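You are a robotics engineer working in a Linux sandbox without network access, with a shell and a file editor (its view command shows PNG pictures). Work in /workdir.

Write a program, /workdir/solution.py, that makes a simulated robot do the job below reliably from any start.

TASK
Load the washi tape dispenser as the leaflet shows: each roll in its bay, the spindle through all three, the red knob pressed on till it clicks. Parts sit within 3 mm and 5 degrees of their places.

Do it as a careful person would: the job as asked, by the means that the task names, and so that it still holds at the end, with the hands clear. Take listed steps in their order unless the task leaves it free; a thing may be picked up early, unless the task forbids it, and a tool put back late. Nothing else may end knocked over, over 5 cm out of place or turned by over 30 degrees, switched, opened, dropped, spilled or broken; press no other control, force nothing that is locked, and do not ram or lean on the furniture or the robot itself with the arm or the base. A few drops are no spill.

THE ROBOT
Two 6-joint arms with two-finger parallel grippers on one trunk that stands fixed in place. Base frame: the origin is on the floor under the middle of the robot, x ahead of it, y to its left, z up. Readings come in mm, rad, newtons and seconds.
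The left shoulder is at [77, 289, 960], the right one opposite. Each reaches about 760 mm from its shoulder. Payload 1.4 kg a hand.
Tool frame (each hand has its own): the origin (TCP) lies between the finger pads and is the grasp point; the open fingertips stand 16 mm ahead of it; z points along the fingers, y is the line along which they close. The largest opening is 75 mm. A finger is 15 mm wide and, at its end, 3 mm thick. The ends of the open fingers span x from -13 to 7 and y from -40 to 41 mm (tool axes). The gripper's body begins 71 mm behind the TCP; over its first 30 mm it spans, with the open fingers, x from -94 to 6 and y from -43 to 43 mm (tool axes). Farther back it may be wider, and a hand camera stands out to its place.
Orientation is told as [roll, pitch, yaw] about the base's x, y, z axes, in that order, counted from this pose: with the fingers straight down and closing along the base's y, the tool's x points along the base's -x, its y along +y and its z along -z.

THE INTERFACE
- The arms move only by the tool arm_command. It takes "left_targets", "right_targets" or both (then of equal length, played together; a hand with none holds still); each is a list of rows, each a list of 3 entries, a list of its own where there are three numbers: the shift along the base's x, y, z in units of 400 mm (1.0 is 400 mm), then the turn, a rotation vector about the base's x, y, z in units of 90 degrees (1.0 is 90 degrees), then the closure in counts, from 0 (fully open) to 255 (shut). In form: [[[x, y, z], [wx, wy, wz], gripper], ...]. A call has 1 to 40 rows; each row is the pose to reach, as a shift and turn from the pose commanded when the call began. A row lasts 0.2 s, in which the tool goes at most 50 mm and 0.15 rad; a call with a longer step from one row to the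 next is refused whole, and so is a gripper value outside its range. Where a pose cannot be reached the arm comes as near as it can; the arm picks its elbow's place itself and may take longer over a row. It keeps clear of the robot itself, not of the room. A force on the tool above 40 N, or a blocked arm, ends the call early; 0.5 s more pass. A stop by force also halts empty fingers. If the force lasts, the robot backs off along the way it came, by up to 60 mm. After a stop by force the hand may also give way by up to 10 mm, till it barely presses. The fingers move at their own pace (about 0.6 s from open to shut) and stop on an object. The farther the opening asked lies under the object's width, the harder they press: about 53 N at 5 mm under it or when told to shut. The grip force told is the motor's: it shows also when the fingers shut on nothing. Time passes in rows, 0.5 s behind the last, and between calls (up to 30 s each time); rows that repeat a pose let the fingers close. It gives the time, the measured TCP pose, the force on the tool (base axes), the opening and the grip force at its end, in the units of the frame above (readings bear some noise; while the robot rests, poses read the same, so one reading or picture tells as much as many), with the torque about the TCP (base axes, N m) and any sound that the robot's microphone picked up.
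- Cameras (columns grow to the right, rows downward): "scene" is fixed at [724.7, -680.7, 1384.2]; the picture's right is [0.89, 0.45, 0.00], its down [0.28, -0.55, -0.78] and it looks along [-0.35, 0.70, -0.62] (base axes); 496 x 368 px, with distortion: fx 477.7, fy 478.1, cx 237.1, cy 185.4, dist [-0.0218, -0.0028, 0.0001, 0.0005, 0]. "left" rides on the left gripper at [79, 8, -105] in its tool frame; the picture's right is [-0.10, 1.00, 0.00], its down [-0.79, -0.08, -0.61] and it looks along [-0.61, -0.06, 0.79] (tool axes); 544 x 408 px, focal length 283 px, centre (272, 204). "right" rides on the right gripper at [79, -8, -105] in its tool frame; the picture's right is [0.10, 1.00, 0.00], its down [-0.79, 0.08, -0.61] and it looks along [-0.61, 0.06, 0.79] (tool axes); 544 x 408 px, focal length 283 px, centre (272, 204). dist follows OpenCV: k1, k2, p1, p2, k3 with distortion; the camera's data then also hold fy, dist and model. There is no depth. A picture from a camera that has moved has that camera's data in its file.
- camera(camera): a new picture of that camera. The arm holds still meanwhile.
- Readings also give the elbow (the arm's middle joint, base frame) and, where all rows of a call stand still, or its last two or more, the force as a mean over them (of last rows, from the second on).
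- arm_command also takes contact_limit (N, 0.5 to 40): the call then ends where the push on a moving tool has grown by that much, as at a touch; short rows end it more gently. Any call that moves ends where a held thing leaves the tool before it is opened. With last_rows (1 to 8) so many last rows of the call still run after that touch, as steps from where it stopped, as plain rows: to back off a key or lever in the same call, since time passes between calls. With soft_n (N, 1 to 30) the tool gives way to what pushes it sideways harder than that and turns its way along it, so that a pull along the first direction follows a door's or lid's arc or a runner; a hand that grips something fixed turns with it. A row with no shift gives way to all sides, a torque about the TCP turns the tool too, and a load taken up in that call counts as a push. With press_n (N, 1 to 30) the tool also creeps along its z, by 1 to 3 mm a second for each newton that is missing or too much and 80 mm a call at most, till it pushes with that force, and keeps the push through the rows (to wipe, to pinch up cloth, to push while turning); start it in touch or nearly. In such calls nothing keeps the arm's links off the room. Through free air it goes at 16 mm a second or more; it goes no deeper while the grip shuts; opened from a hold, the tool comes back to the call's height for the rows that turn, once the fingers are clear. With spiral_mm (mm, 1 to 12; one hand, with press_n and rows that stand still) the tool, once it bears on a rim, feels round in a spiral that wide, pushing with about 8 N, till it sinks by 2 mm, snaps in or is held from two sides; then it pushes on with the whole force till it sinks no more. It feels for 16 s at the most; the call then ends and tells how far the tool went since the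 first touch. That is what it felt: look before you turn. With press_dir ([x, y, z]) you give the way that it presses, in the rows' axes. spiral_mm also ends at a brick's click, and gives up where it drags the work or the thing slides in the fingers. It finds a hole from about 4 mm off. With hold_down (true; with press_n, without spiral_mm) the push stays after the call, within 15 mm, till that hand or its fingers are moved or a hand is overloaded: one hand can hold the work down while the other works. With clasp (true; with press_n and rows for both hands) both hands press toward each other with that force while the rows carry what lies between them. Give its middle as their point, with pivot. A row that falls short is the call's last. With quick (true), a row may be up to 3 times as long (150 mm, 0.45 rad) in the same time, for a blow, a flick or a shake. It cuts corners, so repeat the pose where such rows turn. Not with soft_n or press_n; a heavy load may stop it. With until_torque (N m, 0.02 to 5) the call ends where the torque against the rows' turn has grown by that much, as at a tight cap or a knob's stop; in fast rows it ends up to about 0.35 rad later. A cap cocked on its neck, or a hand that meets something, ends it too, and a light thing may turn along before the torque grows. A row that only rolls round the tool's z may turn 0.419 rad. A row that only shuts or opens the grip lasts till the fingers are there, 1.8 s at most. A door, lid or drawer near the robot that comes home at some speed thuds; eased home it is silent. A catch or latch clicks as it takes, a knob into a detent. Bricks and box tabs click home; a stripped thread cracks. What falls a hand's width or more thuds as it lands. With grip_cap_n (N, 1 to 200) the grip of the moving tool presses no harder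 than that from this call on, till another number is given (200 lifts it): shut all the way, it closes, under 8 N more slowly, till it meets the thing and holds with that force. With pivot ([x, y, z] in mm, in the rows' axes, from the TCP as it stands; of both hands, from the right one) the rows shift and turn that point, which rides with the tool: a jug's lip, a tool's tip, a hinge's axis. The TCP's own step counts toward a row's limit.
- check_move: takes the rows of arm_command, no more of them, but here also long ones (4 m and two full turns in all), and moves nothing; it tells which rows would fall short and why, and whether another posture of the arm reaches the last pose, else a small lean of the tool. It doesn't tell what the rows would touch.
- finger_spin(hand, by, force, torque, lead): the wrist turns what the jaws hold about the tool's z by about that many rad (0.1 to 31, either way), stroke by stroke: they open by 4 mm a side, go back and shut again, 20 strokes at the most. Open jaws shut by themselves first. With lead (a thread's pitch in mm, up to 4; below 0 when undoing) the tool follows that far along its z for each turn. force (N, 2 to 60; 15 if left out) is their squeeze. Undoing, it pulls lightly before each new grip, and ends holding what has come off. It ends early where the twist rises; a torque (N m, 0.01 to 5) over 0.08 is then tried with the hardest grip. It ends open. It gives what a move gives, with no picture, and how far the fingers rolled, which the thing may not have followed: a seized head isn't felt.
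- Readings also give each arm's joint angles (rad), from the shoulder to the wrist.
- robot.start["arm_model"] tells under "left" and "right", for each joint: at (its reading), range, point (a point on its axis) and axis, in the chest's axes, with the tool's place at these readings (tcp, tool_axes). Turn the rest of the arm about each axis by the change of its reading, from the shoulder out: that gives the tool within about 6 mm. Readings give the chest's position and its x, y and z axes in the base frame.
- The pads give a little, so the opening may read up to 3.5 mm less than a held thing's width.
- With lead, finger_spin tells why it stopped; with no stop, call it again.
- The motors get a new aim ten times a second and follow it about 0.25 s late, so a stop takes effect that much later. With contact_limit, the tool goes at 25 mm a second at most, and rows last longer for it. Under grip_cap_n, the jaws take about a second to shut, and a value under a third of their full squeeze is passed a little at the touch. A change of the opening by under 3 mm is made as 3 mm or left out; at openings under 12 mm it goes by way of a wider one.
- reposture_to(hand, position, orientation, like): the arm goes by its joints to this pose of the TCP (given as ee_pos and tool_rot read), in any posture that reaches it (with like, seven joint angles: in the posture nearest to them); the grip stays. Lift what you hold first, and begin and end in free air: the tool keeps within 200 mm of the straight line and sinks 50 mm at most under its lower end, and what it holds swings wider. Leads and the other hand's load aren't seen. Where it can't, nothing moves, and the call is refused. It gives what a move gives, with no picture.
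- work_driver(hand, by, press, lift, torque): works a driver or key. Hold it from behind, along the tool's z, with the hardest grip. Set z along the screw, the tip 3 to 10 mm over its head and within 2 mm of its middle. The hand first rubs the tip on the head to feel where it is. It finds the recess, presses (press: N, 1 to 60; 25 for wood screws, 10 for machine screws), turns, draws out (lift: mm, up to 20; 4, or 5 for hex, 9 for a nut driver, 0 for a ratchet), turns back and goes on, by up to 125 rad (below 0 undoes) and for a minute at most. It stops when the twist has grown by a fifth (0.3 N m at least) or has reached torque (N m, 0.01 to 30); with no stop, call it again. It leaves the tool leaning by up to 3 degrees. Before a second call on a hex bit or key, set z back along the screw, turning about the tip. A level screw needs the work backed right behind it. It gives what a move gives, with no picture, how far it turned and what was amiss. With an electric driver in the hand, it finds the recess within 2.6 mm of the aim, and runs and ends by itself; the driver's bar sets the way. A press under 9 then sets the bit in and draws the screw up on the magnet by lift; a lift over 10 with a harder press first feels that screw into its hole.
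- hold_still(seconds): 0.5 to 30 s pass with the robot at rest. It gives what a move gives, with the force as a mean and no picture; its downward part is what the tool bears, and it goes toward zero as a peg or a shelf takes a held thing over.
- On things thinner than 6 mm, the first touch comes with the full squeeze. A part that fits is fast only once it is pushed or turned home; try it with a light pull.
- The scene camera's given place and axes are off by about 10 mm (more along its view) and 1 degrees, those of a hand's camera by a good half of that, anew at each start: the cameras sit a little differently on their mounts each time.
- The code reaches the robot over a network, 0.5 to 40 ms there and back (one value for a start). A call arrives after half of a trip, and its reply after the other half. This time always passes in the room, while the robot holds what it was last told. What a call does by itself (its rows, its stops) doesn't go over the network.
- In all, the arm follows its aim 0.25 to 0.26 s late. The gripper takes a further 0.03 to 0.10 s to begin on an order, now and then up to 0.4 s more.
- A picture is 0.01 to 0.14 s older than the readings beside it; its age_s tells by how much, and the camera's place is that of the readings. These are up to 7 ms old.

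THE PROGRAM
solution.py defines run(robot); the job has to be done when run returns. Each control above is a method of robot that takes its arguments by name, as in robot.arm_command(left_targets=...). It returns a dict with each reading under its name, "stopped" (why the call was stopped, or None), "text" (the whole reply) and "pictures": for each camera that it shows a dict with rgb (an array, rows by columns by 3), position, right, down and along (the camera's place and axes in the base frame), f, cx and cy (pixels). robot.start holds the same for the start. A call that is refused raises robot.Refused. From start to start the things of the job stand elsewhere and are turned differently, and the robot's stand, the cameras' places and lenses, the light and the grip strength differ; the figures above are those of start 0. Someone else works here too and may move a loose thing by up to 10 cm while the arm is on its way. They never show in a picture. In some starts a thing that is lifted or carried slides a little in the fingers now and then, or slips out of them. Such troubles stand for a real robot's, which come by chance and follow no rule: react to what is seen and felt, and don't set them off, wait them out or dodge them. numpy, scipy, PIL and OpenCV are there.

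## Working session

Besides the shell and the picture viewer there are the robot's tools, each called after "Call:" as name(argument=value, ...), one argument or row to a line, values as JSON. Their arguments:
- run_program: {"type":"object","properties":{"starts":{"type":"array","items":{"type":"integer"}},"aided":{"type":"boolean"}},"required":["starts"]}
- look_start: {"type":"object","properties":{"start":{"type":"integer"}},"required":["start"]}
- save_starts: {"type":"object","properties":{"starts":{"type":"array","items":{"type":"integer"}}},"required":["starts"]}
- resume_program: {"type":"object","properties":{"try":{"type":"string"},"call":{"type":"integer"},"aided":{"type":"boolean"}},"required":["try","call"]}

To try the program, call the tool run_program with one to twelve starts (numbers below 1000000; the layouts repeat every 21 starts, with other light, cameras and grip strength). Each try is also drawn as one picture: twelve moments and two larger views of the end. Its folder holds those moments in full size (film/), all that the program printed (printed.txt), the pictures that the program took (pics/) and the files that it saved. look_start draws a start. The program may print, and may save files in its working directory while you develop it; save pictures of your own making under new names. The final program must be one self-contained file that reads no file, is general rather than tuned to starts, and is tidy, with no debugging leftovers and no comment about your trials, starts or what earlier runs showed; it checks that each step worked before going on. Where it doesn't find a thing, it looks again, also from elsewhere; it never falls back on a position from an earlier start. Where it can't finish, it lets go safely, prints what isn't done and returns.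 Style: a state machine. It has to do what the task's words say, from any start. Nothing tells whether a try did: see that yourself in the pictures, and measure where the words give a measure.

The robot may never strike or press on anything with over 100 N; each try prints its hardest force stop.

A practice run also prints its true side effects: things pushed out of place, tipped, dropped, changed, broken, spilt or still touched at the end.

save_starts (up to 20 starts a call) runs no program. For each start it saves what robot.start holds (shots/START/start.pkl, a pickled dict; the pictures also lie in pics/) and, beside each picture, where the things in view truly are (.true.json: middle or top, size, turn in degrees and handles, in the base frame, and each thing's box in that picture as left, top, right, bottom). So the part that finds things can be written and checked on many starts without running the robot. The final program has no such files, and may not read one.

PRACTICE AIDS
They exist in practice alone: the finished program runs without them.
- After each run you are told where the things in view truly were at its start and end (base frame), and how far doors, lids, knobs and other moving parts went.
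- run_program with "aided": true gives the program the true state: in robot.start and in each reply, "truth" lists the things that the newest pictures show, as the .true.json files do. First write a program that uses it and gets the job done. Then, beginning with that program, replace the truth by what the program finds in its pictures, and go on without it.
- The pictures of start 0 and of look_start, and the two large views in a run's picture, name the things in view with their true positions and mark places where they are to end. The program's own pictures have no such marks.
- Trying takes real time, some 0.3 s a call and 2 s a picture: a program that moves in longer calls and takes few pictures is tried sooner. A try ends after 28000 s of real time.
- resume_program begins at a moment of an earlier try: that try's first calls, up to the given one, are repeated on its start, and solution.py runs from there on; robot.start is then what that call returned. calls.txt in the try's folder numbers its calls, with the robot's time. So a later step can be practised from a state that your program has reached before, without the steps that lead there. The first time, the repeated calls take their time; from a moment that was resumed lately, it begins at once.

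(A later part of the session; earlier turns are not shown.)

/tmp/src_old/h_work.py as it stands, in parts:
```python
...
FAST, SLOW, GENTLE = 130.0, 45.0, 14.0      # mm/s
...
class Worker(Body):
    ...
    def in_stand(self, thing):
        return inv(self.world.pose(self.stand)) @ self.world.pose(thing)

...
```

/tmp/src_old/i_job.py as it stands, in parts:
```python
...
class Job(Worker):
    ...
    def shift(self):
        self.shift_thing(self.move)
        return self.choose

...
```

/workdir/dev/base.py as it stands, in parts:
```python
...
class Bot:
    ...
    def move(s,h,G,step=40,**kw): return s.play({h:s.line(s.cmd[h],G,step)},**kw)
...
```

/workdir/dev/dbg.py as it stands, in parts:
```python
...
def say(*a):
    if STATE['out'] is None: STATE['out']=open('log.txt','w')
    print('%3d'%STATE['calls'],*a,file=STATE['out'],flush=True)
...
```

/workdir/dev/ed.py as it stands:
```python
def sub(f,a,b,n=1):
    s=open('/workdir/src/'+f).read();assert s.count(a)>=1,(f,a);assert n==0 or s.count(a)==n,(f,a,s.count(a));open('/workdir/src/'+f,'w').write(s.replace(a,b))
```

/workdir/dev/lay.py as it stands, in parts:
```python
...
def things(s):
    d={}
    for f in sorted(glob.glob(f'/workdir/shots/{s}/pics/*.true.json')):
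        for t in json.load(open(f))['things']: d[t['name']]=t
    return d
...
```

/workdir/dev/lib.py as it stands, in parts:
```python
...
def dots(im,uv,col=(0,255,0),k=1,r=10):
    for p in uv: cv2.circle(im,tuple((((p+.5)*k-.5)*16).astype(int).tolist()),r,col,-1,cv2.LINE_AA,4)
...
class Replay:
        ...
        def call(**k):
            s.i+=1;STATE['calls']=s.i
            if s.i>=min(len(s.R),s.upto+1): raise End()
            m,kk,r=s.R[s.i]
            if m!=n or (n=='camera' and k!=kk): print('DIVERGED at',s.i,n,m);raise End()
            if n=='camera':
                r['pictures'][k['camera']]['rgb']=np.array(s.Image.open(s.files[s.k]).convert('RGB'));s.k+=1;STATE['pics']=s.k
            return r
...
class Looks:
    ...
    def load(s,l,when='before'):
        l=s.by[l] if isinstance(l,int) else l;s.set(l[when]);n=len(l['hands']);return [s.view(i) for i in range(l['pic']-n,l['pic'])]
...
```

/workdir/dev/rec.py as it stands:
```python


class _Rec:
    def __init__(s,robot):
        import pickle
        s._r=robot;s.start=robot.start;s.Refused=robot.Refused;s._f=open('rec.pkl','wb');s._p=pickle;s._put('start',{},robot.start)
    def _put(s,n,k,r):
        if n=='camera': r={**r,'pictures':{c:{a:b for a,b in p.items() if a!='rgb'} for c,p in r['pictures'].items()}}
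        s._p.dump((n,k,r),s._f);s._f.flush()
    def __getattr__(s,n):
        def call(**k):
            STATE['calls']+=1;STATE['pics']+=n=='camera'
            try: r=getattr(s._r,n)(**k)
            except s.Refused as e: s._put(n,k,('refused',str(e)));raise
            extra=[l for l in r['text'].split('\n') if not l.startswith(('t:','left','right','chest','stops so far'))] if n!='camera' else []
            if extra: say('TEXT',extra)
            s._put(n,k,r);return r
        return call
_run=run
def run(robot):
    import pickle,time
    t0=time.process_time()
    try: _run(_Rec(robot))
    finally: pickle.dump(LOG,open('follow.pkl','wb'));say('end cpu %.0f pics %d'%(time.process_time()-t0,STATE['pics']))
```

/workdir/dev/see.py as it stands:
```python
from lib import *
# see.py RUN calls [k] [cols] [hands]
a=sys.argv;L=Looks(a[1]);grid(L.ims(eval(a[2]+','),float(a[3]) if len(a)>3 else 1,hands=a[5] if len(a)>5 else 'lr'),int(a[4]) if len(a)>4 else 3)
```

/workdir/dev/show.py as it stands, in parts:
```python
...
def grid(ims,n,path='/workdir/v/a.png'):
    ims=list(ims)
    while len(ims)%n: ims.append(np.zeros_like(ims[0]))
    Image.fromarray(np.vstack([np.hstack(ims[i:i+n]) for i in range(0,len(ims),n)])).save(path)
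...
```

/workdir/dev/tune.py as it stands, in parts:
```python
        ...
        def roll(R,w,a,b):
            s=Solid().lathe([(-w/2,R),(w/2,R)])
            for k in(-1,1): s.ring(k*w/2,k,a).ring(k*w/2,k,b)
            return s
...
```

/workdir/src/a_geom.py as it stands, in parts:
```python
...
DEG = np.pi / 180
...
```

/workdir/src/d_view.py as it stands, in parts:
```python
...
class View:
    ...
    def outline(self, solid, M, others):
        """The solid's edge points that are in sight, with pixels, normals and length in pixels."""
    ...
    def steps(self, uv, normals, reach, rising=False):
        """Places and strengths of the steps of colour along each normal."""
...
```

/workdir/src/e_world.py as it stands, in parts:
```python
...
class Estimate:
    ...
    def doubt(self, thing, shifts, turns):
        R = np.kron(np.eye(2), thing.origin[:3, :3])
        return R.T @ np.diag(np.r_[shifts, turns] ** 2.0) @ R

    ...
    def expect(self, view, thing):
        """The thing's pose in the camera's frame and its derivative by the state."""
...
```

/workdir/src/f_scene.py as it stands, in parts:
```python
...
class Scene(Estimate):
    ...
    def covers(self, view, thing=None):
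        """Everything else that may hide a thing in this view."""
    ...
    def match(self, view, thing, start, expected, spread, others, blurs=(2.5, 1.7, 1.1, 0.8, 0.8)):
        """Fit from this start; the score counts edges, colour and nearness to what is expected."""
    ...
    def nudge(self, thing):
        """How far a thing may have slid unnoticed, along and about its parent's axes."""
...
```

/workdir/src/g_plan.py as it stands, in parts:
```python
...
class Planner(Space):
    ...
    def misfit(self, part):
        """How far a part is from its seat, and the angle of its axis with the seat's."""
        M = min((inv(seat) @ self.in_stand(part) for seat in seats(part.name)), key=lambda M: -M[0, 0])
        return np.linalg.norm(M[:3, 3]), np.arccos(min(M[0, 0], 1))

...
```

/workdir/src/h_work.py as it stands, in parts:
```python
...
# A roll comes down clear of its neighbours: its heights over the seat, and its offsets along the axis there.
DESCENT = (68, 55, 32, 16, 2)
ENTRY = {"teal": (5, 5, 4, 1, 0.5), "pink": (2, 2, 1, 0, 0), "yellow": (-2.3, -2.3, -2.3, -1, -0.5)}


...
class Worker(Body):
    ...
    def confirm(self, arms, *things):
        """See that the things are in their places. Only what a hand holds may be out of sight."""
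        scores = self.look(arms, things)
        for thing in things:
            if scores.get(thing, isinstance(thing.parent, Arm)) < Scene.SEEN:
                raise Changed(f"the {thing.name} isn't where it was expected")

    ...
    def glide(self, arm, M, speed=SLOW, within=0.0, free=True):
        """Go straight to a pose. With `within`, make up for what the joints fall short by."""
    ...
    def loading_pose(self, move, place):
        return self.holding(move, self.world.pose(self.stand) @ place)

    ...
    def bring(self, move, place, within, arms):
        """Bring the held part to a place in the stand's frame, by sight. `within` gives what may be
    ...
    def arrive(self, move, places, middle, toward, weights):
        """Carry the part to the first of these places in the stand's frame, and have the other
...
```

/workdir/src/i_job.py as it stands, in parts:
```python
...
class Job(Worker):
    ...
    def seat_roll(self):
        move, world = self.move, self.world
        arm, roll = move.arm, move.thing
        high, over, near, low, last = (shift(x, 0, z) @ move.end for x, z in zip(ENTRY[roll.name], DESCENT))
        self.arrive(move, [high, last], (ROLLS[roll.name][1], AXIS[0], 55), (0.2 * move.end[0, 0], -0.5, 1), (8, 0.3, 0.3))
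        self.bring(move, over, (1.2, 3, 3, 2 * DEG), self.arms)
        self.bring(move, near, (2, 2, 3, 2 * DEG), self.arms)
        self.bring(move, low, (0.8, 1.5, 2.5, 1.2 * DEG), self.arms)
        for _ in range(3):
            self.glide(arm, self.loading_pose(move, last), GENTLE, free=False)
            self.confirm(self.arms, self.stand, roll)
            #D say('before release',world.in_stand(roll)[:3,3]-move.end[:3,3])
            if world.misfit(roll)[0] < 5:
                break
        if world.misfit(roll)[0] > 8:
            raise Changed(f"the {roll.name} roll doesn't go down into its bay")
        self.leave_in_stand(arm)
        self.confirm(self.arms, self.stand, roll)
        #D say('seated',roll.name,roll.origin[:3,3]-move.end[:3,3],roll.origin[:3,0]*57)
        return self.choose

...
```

```bash
cd /workdir/dev && export OMP_NUM_THREADS=1 OPENBLAS_NUM_THREADS=1 && awk '($1>=50 && $1<=60)||($1>=88 && $1<=97)||($1>=178&&$1<=187)' ../runs/020_start22/log.txt | cut -c1-150; python see.py 020_start22 51,57,91,184 1 4
```

```text
 51     pic 25 l stand 0.54 
 51     pic 25 l teal 0.71 
 51     pic 25 r stand 0.57 
 51     pic 25 r teal 0.43 LOW
 51 bring teal [-26.   9.  59.] off [0.5 0.5 0.1] 0.2 in hand [ 0.3 -0.1 -1.3 -1.9  0.9 -1. ]
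 52   glide left 0 miss 6.7 [-1.1  0.1 -6.5]
 54     pic 27 l stand 0.54 
 54     pic 27 l teal 0.82 
 54     pic 27 r stand 0.56 
 54     pic 27 r teal 0.43 LOW
 54 before release [1.1 0.3 9.4]
 55   glide left 0 miss 7.6 [-0.9 -0.2 -7.5]
 57     pic 29 l stand 0.55 
 57     pic 29 l teal 0.83 
 57     pic 29 r stand 0.56 
 57     pic 29 r teal 0.43 LOW
 57 before release [0.9 0.4 9.6]
 58   glide left 0 miss 7.5 [-0.4  0.3 -7.5]
 60     pic 31 l stand 0.55 
 60     pic 31 l teal 0.82 
 60     pic 31 r stand 0.56 
 60     pic 31 r teal 0.42 LOW
 60 before release [1.  0.2 9.6]
 60 TROUBLE the teal roll doesn't go down into its bay
 60 == STATE recover
 60 CHECKPOINT recover
 88     pic 46 l stand 0.51 
 88     pic 46 l teal 0.76 
 88     pic 46 r stand 0.59 
 88     pic 46 r teal 0.40 LOW
 88 bring teal [-26.   9.  59.] off [-0.4 -0.7 -0.8] 0.5 in hand [ 0.9 -0.2 -2.1 -3.5  2.5 -1.7]
 89   glide left 0 miss 14.9 [ -2.6   5.3 -13.6]
 91     pic 48 l stand 0.48 LOW
 91     pic 48 l teal 0.76 
 91     pic 48 r stand 0.58 
 91     pic 48 r teal 0.60 
 91 before release [ 6.4 -2.8 16.6]
 92   glide left 0 miss 18.0 [ -3.7   6.5 -16.3]
 94     pic 50 l stand 0.49 LOW
 94     pic 50 l teal 0.73 
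 94     pic 50 r stand 0.58 
 94     pic 50 r teal 0.65 
 94 before release [ 7.6 -3.  18.8]
 95   glide left 0 miss 18.6 [ -3.8   6.9 -16.7]
 97     pic 52 l stand 0.50 LOW
 97     pic 52 l teal 0.72 
 97     pic 52 r stand 0.58 
 97     pic 52 r teal 0.64 
 97 before release [ 7.9 -2.9 18.9]
 97 TROUBLE the teal roll doesn't go down into its bay
 97 == STATE recover
 97 CHECKPOINT recover
178     pic 91 l stand 0.46 LOW
178     pic 91 l teal 0.74 
178     pic 91 r stand 0.53 
178     pic 91 r teal 0.44 LOW
178 bring teal [-26.   9.  59.] off [ 0.5  0.3 -0.5] 0.5 in hand [ 0.6 -0.1 -1.  -1.3  1.9 -0.7]
179   glide left 0 miss 6.4 [-0.1  1.2 -6.3]
181     loosen stand left [-0.2  0.8 -0.9 -0.2 -1.2  0.8]
181     pic 93 l stand 0.57 
181     pic 93 l teal 0.83 
181     pic 93 r stand 0.53 
181     pic 93 r teal 0.46 LOW
181 before release [ 1.5 -1.4  9.9]
182   glide left 0 miss 17.6 [ -4.6   5.9 -15.8]
184     pic 95 l stand 0.49 LOW
184     pic 95 l teal 0.77 
184     pic 95 r stand 0.54 
184     pic 95 r teal 0.43 LOW
184 before release [ 7.9 -2.1 18.1]
185   glide left 0 miss 17.8 [ -4.4   6.3 -15.9]
187     pic 97 l stand 0.52 
187     pic 97 l teal 0.77 
187     pic 97 r stand 0.54 
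187     pic 97 r teal 0.42 LOW
187 before release [ 7.9 -2.2 18.2]
187 TROUBLE the teal roll doesn't go down into its bay
187 == STATE recover
187 CHECKPOINT recover
```

View /workdir/v/a.png

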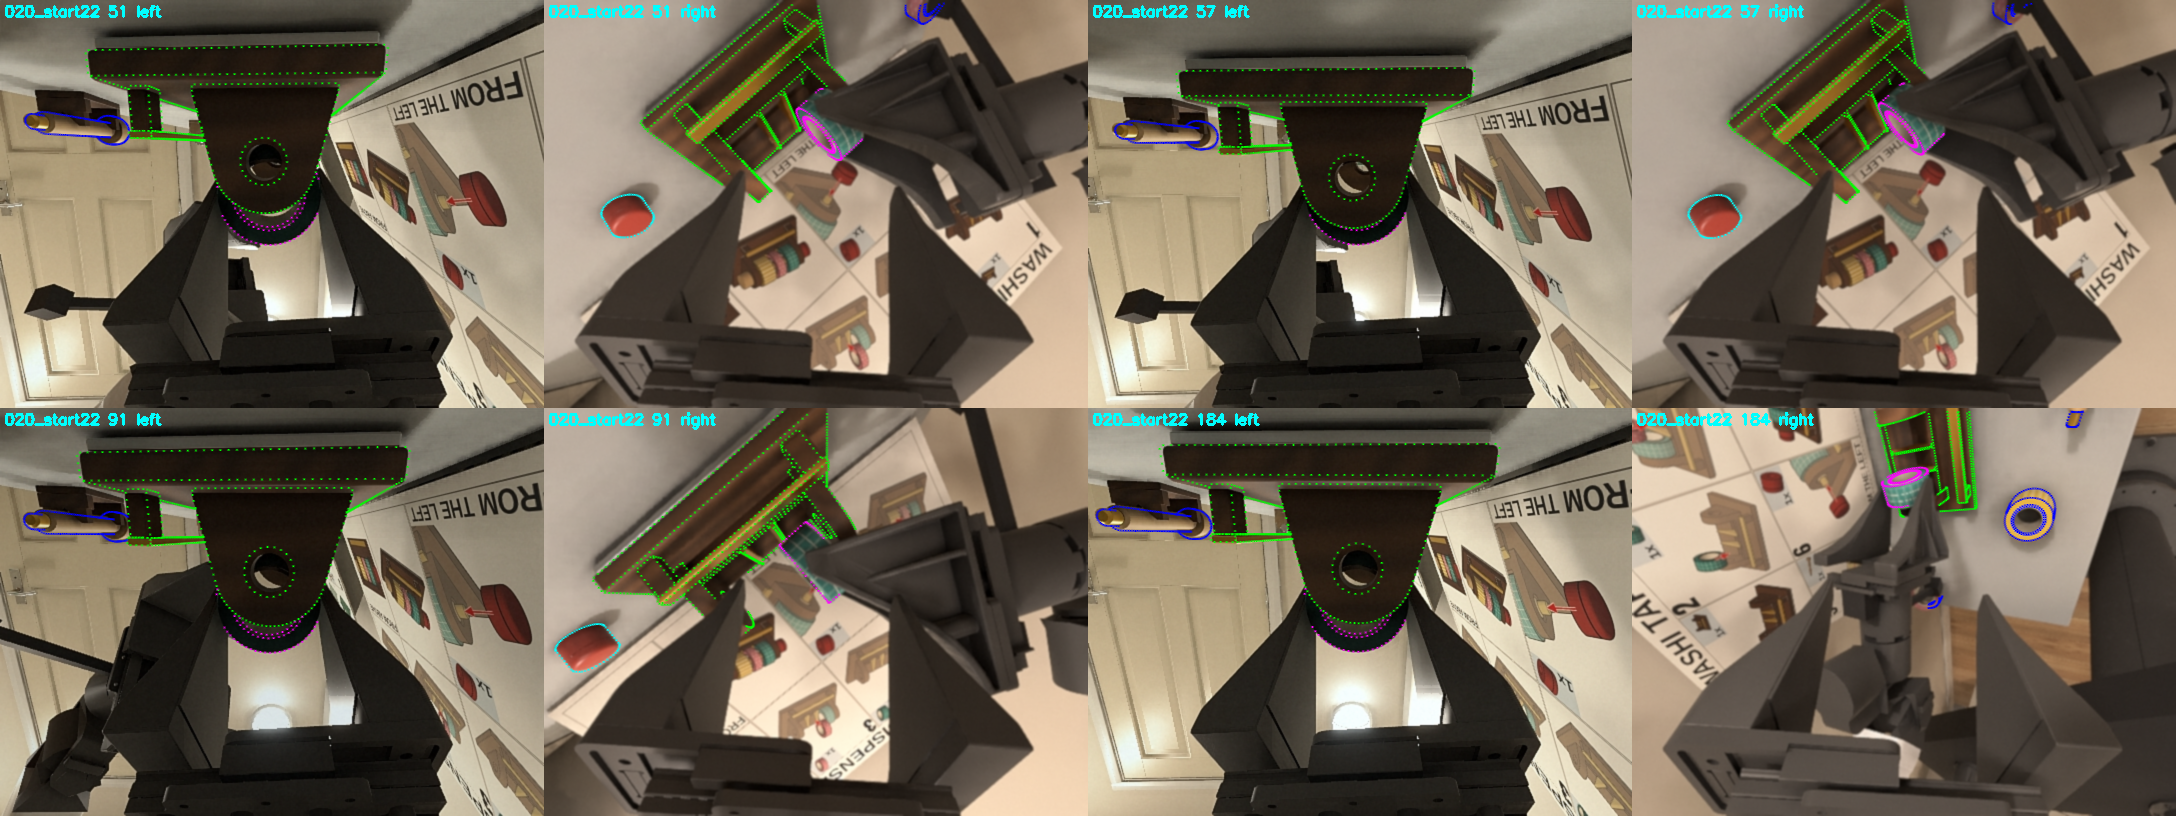

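```bash
cd /workdir/dev && python - <<'EOF'
from ed import sub
sub('h_work.py','''DESCENT = (68, 55, 32, 16, 2)
ENTRY = {"teal": (5, 5, 4, 1, 0.5), "pink": (2, 2, 1, 0, 0), "yellow": (-2.3, -2.3, -2.3, -1, -0.5)}
''','''DESCENT = (68, 55, 32)
ENTRY = {"teal": (5, 5, 2), "pink": (2, 2, 0), "yellow": (-2.3, -2.3, -2)}
''')
sub('i_job.py','''        high, over, near, low, last = (shift(x, 0, z) @ move.end for x, z in zip(ENTRY[roll.name], DESCENT))
        self.arrive(move, [high, last],''','''        high, over, near = (shift(x, 0, z) @ move.end for x, z in zip(ENTRY[roll.name], DESCENT))
        self.arrive(move, [high, move.end],''')
sub('i_job.py','''        self.bring(move, low, (0.8, 1.5, 2.5, 1.2 * DEG), self.arms)
        for _ in range(3):
            self.glide(arm, self.loading_pose(move, last), GENTLE, free=False)
            self.confirm(self.arms, self.stand, roll)
            #D say('before release',world.in_stand(roll)[:3,3]-move.end[:3,3])
            if world.misfit(roll)[0] < 5:
                break
        if world.misfit(roll)[0] > 8:
''','''        for back in (0.8, 1.8, 0):          # a leaning hand slides off the ridge behind the bay, but jams on the one ahead
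            low, last = (shift(0, 0, z) @ move.end @ shift(-back, 0, 0) for z in (17, 1))
            self.bring(move, low, (1, 1.5, 2.5, 1.2 * DEG), self.arms)
            self.glide(arm, self.loading_pose(move, last), GENTLE, free=False)
            self.confirm(self.arms, self.stand, roll)
            #D say('before release',world.in_stand(roll)[:3,3]-move.end[:3,3])
            if world.misfit(roll)[0] < 7:
                break
        else:
''')
EOF
cat > sum.sh <<'EOF'
#!/bin/bash
# sum.sh NNN
for d in /workdir/runs/$1*; do echo "--- $(basename $d)"; python - $d <<'E'
import sys,re
out='';low={}
for l in open(sys.argv[1]+'/log.txt'):
    c,_,t=l.strip().partition(' ');t=re.sub(r'\s+',' ',t.strip()).replace('[ ','[').replace(' ]',']')
    if t.startswith('== STATE fetch'): out+=f'\n{c} '+t[15:]
    elif t.startswith('TROUBLE'): out+=f' !!{c} '+t[8:60]+'!!'
    elif t.startswith('before release'): out+=' rel'+t[15:]
    elif t.startswith('insert'): p=t.split('[');out+=' i%s:%s'%('/'.join(p[0].split()[1:]),p[1].split()[0])
    elif t.startswith('engage'): out+=' eng%s:%s'%(t.split()[1],t.split()[5])
    elif t.startswith('press'): out+=' p'+t.split()[1]
    elif t.startswith('TEXT'): out+=f' <{c} '+t[6:50]+'>'
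    elif t.startswith('loosen') and int(c)>9: out+='~'
    elif t.startswith('bring'): out+='.'
    elif t.startswith('go ') and float(t.split()[3])<0.8: out+=f' go{c}:{t.split()[3]}'
    elif t.startswith('== STATE inspect'): out+='\n'
    elif t.startswith('final'): out+=' '+t[6:9]+t[t.index('['):]
    elif t.startswith('end'): out+=' | '+t
    elif t.startswith('pic') and float(t.split()[4])<.35: out+=f' ({c}{t.split()[2]} {t.split()[3][:3]}{t.split()[4]})'
print(out.strip())
E
done
EOF
chmod +x sum.sh; ./sum.sh 020
```

```text
--- 020_start22
9 teal left 1.3 load (13l tea-0.25) !!13 the teal isn't where it was expected!!
20 teal left 0.8 load~... rel[1.1 0.3 9.4] rel[0.9 0.4 9.6] rel[1. 0.2 9.6] !!60 the teal roll doesn't go down into its bay!!~...~.. rel[6.4 -2.8 16.6] rel[7.6 -3. 18.8] rel[7.9 -2.9 18.9] !!97 the teal roll doesn't go down into its bay!!....~ rel[0.9 -1.9 9.9] rel[0.9 -0.9 10.] rel[0.9 -0.9 10.] !!135 the teal roll doesn't go down into its bay!!~~~
151 teal left 1.1 load~~~...~ rel[1.5 -1.4 9.9] rel[7.9 -2.1 18.1] rel[7.9 -2.2 18.2] !!187 the teal roll doesn't go down into its bay!!.... rel[0.6 0.7 6.] rel[0.7 0.7 6.2] rel[0.6 0.8 6.7]
222 pink left 1.2 load~... rel[1.7 -0.4 6.2] rel[1.3 -0.1 5.3] rel[1.1 -0.1 5.2]
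264 yellow left 1.4 load~... rel[-0.5 -0.9 3.5]
300 spindle right 1.6 load... i102/0:0.8 i85/1.0:-6.8 i55/0:1. i20/0:1. i0/1.0:-0.7~
351 knob right 1.7 [460. -100.] go351:0.5~
377 knob left 2.0 load~ (400r spi0.30).... eng2.5:0.6 p20 <429 'heard: snap']>
 tea[0.1 -0. -0.1] 0.1 pin[0. 0.1 -0.1] 0.7 yel[0. 0.1 -0.1] 0.3 spi[0.5 -0.3 0.6] 0.4 kno[0.6 -0.1 -0.1] 0.3 | end cpu 121 pics 209
--- 020_start23
9 teal left 2.2 load (13l sta0.34)~~~... rel[-0.5 -1. 3.8]
46 pink left 1.4 load.... rel[1.1 0.2 4.3]
86 yellow left 1.5 load... rel[-0.4 -0.5 2.]
121 spindle right 1.8 load... i102/0:0.9 i85/1.0:-6.6 i55/0:0.8~ i20/0:-1.3 i0/1.0:10.1 (171l spi0.27) i0/2.0:0.5
176 knob left 0.7 [480. 20.]
199 knob left 2.0 load... eng2.5:0.3 p20 <244 'heard: snap']>
 tea[0.9 0.2 -0.3] 0.4 pin[0.1 0.1 -0.1] 0.3 yel[-0.8 0.1 -0.] 0.3 spi[1.1 0.1 0.7] 0.9 kno[1.2 0.2 0.1] 0.2 | end cpu 62 pics 112
--- 020_start24
9 stand left 1.7 [500. 60.] (13l sta-0.09) (13r sta0.06) !!13 the stand isn't where it was expected!!
19 stand right 1.7 [500. 60.]
46 teal left 1.8 load~... (77l sta0.25) rel[0.3 -0.7 8.9] rel[0.7 0.8 1.6]~
84 pink left 1.3 load~~~... rel[0.5 0.7 3.4]
122 yellow left 1.5 load~~~... rel[0.2 -0.6 2.5]
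159 spindle right 1.6 load.... i102/0:1. (201l spi0.29) i85/1.0:-5.2 (204l spi0.18) i55/0:1.6 i20/0:2.7 i20/1.0:-4.4 i0/1.0:1.9
218 knob left 1.8 load~~.... eng2.5:1.3 p20 <262 'heard: snap']>
 tea[0.7 0.2 0.2] 0.8 pin[0.7 -0.1 -0.3] 0.6 yel[-0.8 -0.1 0.1] 0.3 spi[0.6 -0. 0.2] 0.5 kno[1.2 -0. 0.1] 0.1 | end cpu 76 pics 121
--- 020_start30
9 stand left 1.7 [540. -20.]
35 teal right 1.8 load~...... rel[-0.1 0.1 0.3]
88 pink left 0.9 load~~~.... rel[0.9 -0.2 5.1] rel[0.7 -0. 4.9]
133 yellow right 1.7 load (138l sta0.16) (138l tea0.31) (138l pin0.10)... rel[0.7 0.1 3.8]
178 spindle right 1.9 load.. i102/0:0. i85/1.0:-5.1 i55/0:0.1 i20/0:2.8 i20/1.0:-3.8 (221l spi0.30) i0/1.0:-0.2
226 knob left 2.0 load... eng2.5:-1.5 p20 <266 'heard: snap']>
 tea[0.6 -0.1 -0.6] 0.4 pin[0.6 0.1 -0.] 0.4 yel[0.5 0.2 -0.1] 1.1 spi[0.5 -0.2 0.6] 0.2 kno[0.9 0.2 0.1] 0.2 | end cpu 62 pics 119
```

```bash
cd /workdir/dev && export OMP_NUM_THREADS=1 OPENBLAS_NUM_THREADS=1 && cat > see2.py <<'EOF'
from lib import *
# see2.py k cols RUN:call[hand] ...
ims=[];C={}
for a in sys.argv[3:]:
    run,c=a.split(':');L=C.setdefault(run,None) or Looks(run);C[run]=L;h=c.lstrip('0123456789') or 'lr'
    ims+=L.ims([int(c.rstrip('lr'))],float(sys.argv[1]),hands=h)
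grid(ims,int(sys.argv[2]))
EOF
python see2.py 1 3 020_24:77l 020_30:138l 020_22:400r 020_23:13l 020_24:204l 020_23:171l; grep -h loosen ../runs/020*/log.txt | awk '$1>9' | uniq -c
```

```text
      1  40     loosen teal left [-1.3  0.9  0.4  0.1  1.4 -0.3]
      1  72     loosen teal right [-1.   0.2  0.4 -0.1 -2.6  1. ]
      1  84     loosen teal right [-0.1 -0.1  0.   0.2  3.8  0.5]
      1 129     loosen stand right [ 1.9  0.3 -0.2  0.   0.  -0.3]
      3 144     loosen teal left [ 1.7 -1.5  0.  -0.2 -1.5  0.8]
      3 166     loosen teal left [-1.2  1.5 -0.   0.  -0.1 -0.7]
      1 181     loosen stand left [-0.2  0.8 -0.9 -0.2 -1.2  0.8]
      1 237     loosen pink left [-1.   1.1  0.3  0.1 -0.8 -0.4]
      1 281     loosen yellow left [-1.   1.1 -0.  -0.  -0.6 -1. ]
      1 351     loosen stand right [ 2.9 -1.2 -0.5 -0.2  0.4  0.2]
      1 355     loosen spindle right [-0.8  2.4  0.7 -0.   1.7 -3.2]
      1 400     loosen knob left [0.2 0.6 0.3 0.1 6.3 0.1]
      1  13     loosen teal left [-7.2  0.8  4.3 15.   0.7 -0.3]
      1  21     loosen teal left [-1.   1.7 -0.1  0.  -0.2 -0.4]
      1  30     loosen teal left [ 0.8 -0.8 -0.5 -0.1 -1.   0.4]
      1 165     loosen spindle right [ 1.9  0.2  1.7 -0.1 -4.4  0.4]
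      1  62     loosen teal left [ 0.3 -1.  -0.5 -0.2 -3.   0.2]
      1  84     loosen teal left [ 1.5  0.  -1.2 -0.   4.1 -1.5]
      1  96     loosen pink left [ 0.3  1.7  0.3 -0.  -3.6 -0.6]
      1 100     loosen teal left [ 0.6 -0.   0.   0.  -3.3  0.5]
      1 100     loosen pink left [-0.3 -1.  -1.3 -0.1 -1.3  0.6]
      1 133     loosen yellow left [ 0.4  1.8 -0.3  0.   0.6 -1.3]
      2 137     loosen yellow left [ 0.2 -1.1 -0.3  0.2 -3.7  0.6]
      1 236     loosen teal left [ 1.2  0.2 -2.  -0.   3.2 -0.2]
      1 236     loosen knob left [ 1.5 -0.8 -1.2 -0.   0.3  0.5]
      1  54     loosen teal right [ 0.1  0.2 -1.1  0.1  2.8 -0.1]
      3 103     loosen pink left [ 1.1  1.5 -3.   0.1 -0.8 -0.8]
```

View /workdir/v/a.png

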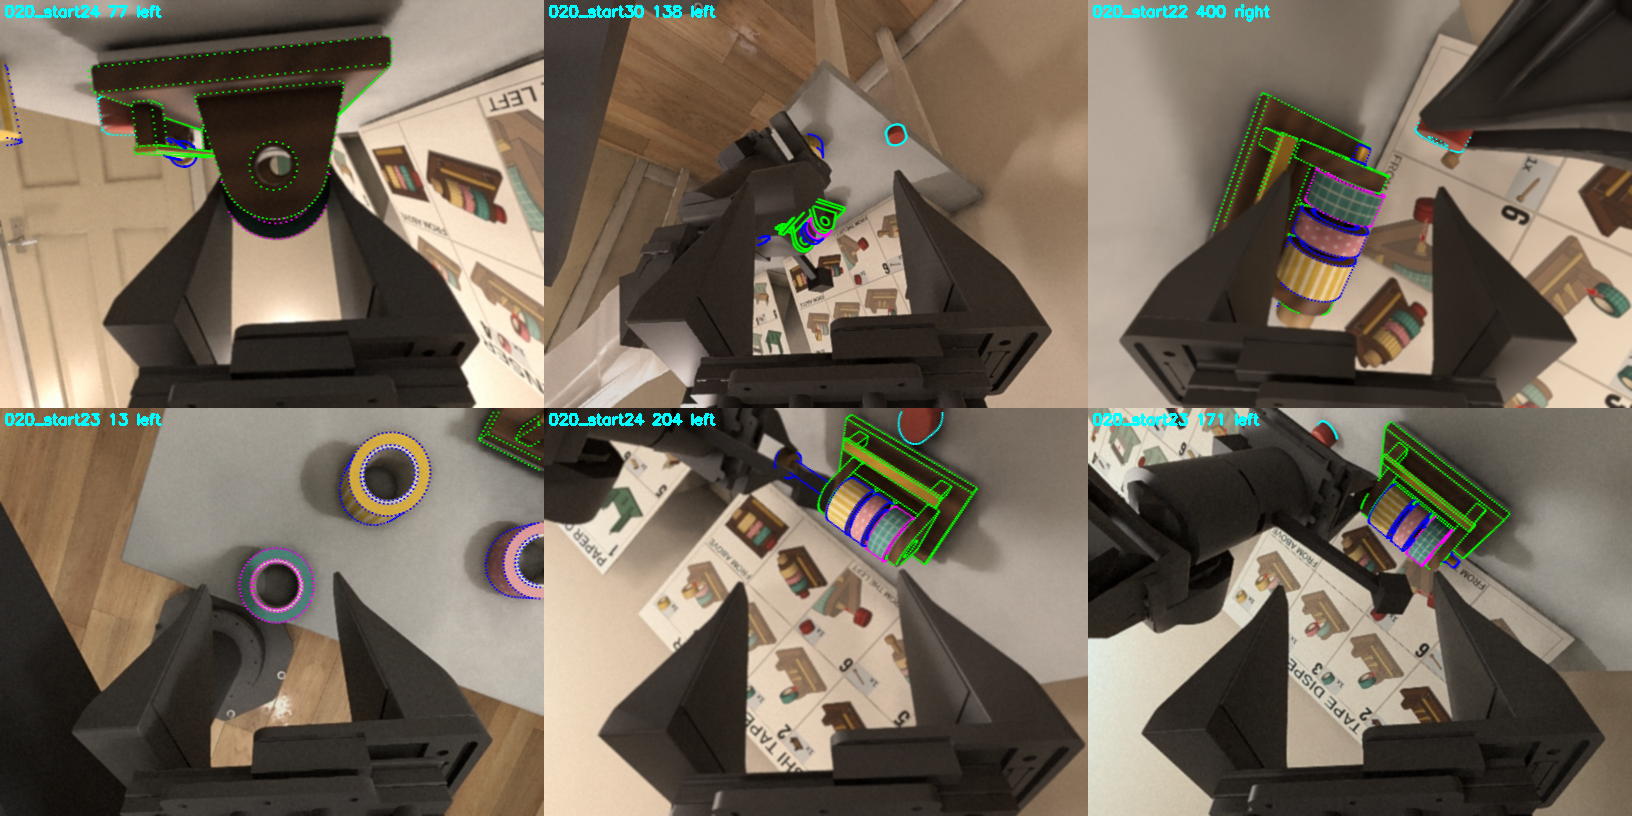

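```bash
cd /workdir/dev && export OMP_NUM_THREADS=1 OPENBLAS_NUM_THREADS=1 && cat > see3.py <<'EOF'
from lib import *
# see3.py thing RUN:call+hand ...   matched edges
ims=[];C={}
for a in sys.argv[2:]:
    run,c=a.split(':');L=C.setdefault(run,None) or Looks(run);C[run]=L
    v=[v for v in L.load(int(c[:-1]),'after') if v.arm.hand[0]==c[-1]][0];w=L.w;t=w.things[sys.argv[1]];o=w.covers(v,t);M,J=w.expect(v,t)
    s,fit=w.match(v,t,M,M,J@w.P@J.T+w.doubt(t,*w.nudge(t)),o);M=fit[0];p,uv,n,l=v.outline(t.solid,M,o);pl,st=v.steps(uv,n,3);near=(st*np.exp(-.5*(pl/.8)**2)).max(1)
    print(a,'score %.2f edges %.2f'%(s,fit[3]));k=3
    im=cv2.resize((255*(v.image/255)**.6).astype(np.uint8),None,fx=k,fy=k,interpolation=cv2.INTER_CUBIC)
    for q,x in zip(uv,near): dots(im,[q],(int(255*(1-x)),int(255*x),0),k,22)
    c=(uv.mean(0)*k).astype(int).clip([450,330],[544*k-450,408*k-330]);ims.append(im[c[1]-330:c[1]+330,c[0]-450:c[0]+450])
grid(ims,2)
EOF
python see3.py stand 020_24:77l 020_24:74l 020_22:51l 020_30:138l
```

```text
020_24:77l score 0.24 edges 0.33
020_24:74l score 0.41 edges 0.48
020_22:51l score 0.54 edges 0.54
020_30:138l score 0.16 edges 0.29
```

View /workdir/v/a.png

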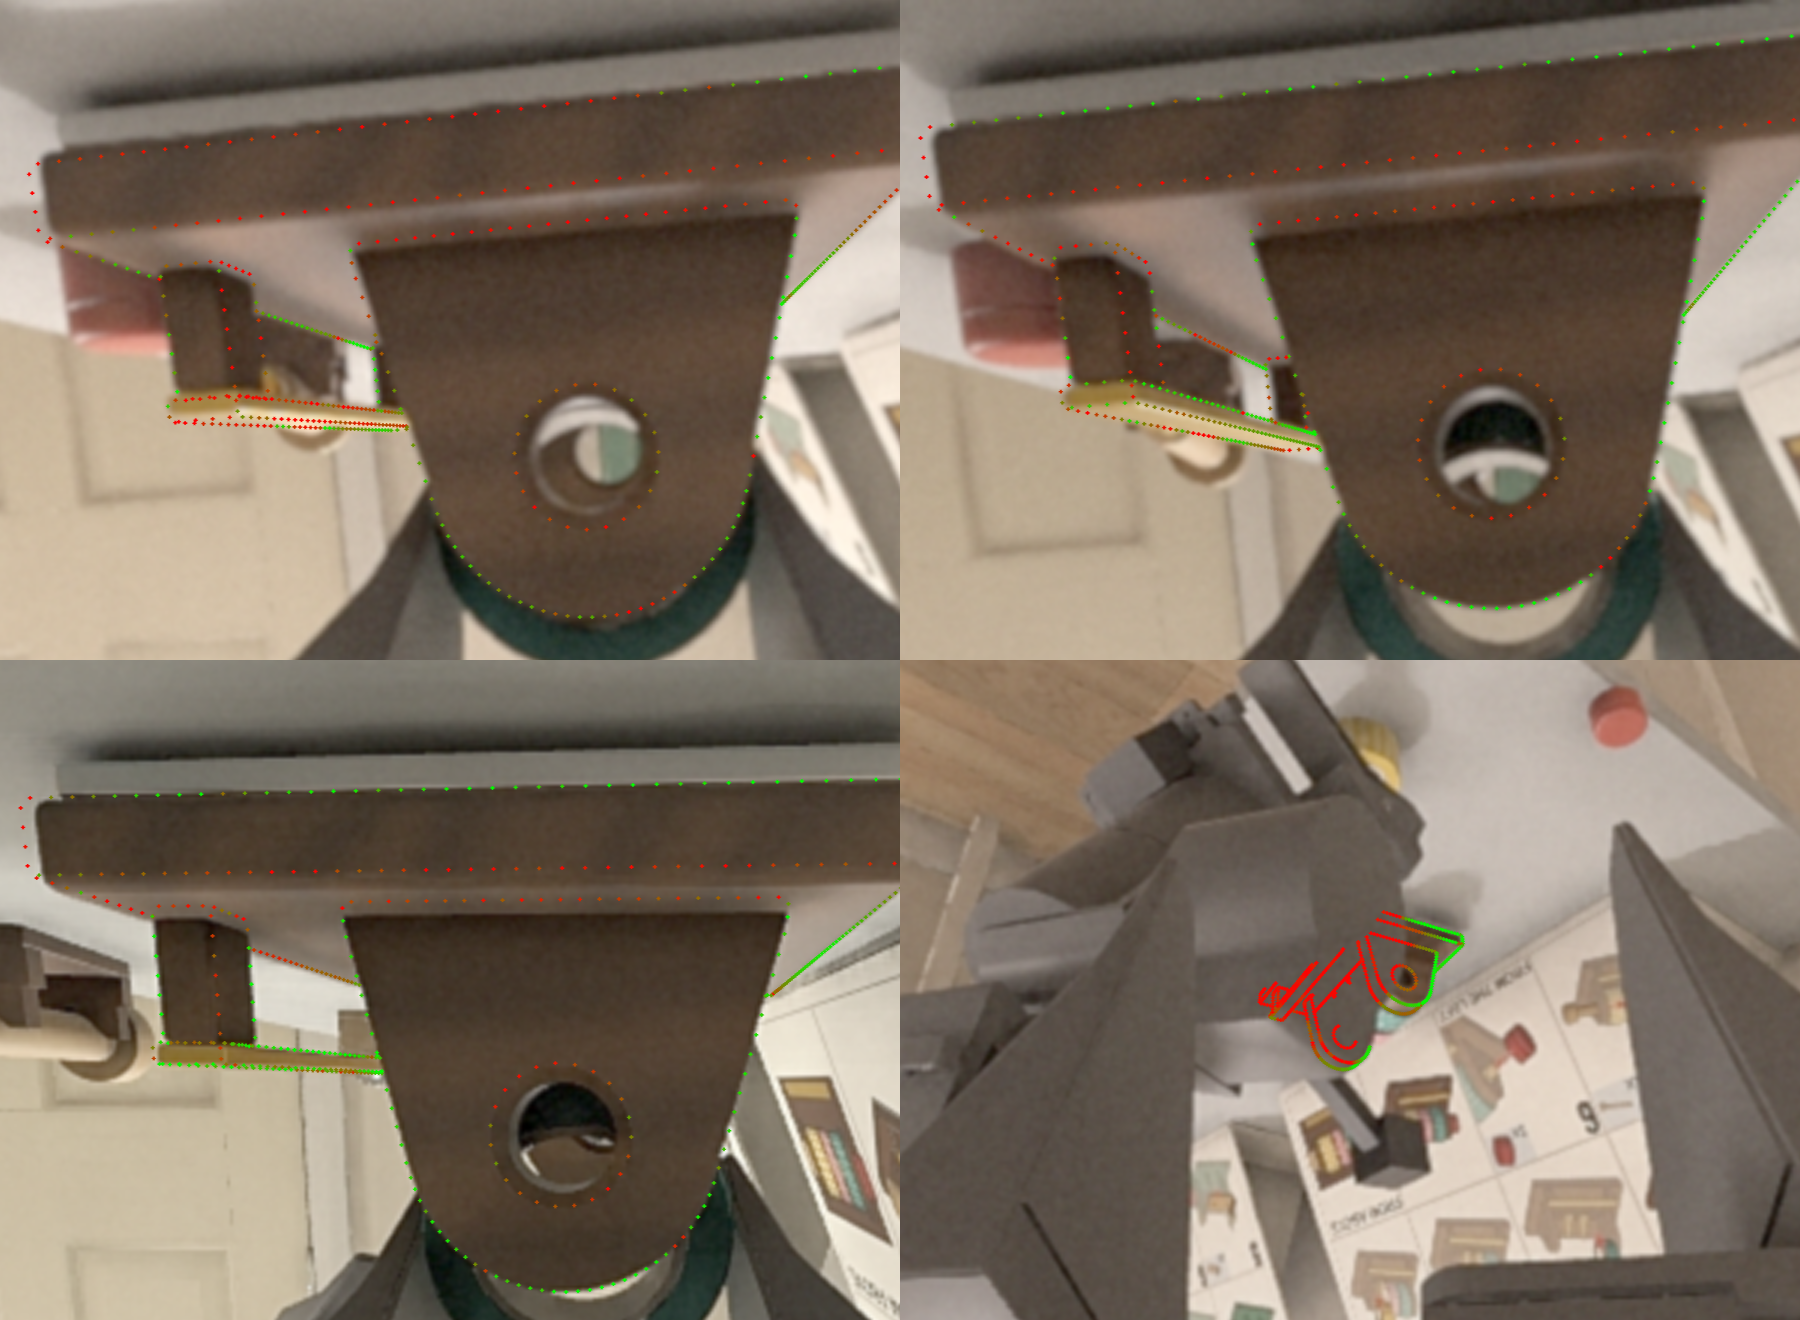

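```bash
cd /workdir && ls && wc -l src/* && cat build.sh && cat dev/sum.sh
```

```text
__pycache__
build.sh
dev
pics
runs
shots
solution.py
src
start0
v
   125 src/a_geom.py
   204 src/b_arm.py
   163 src/c_solid.py
   197 src/d_view.py
   128 src/e_world.py
   269 src/f_scene.py
   457 src/g_plan.py
   225 src/h_work.py
   302 src/i_job.py
  2070 total
#!/bin/bash
# build.sh [final | extra files]
cd /workdir
if [ "$1" = final ]; then cat src/*.py | grep -v '^ *#D ' > solution.py
else (cat src/*.py | sed 's/#D //'; cat dev/dbg.py "$@" dev/rec.py) > solution.py; fi
python -m py_compile solution.py && wc -l solution.py
#!/bin/bash
# sum.sh NNN
for d in /workdir/runs/$1*; do echo "--- $(basename $d)"; python - $d <<'E'
import sys,re
out='';low={}
for l in open(sys.argv[1]+'/log.txt'):
    c,_,t=l.strip().partition(' ');t=re.sub(r'\s+',' ',t.strip()).replace('[ ','[').replace(' ]',']')
    if t.startswith('== STATE fetch'): out+=f'\n{c} '+t[15:]
    elif t.startswith('TROUBLE'): out+=f' !!{c} '+t[8:60]+'!!'
    elif t.startswith('before release'): out+=' rel'+t[15:]
    elif t.startswith('insert'): p=t.split('[');out+=' i%s:%s'%('/'.join(p[0].split()[1:]),p[1].split()[0])
    elif t.startswith('engage'): out+=' eng%s:%s'%(t.split()[1],t.split()[5])
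    elif t.startswith('press'): out+=' p'+t.split()[1]
    elif t.startswith('TEXT'): out+=f' <{c} '+t[6:50]+'>'
    elif t.startswith('loosen') and int(c)>9: out+='~'
    elif t.startswith('bring'): out+='.'
    elif t.startswith('go ') and float(t.split()[3])<0.8: out+=f' go{c}:{t.split()[3]}'
    elif t.startswith('== STATE inspect'): out+='\n'
    elif t.startswith('final'): out+=' '+t[6:9]+t[t.index('['):]
    elif t.startswith('end'): out+=' | '+t
    elif t.startswith('pic') and float(t.split()[4])<.35: out+=f' ({c}{t.split()[2]} {t.split()[3][:3]}{t.split()[4]})'
print(out.strip())
E
done
```

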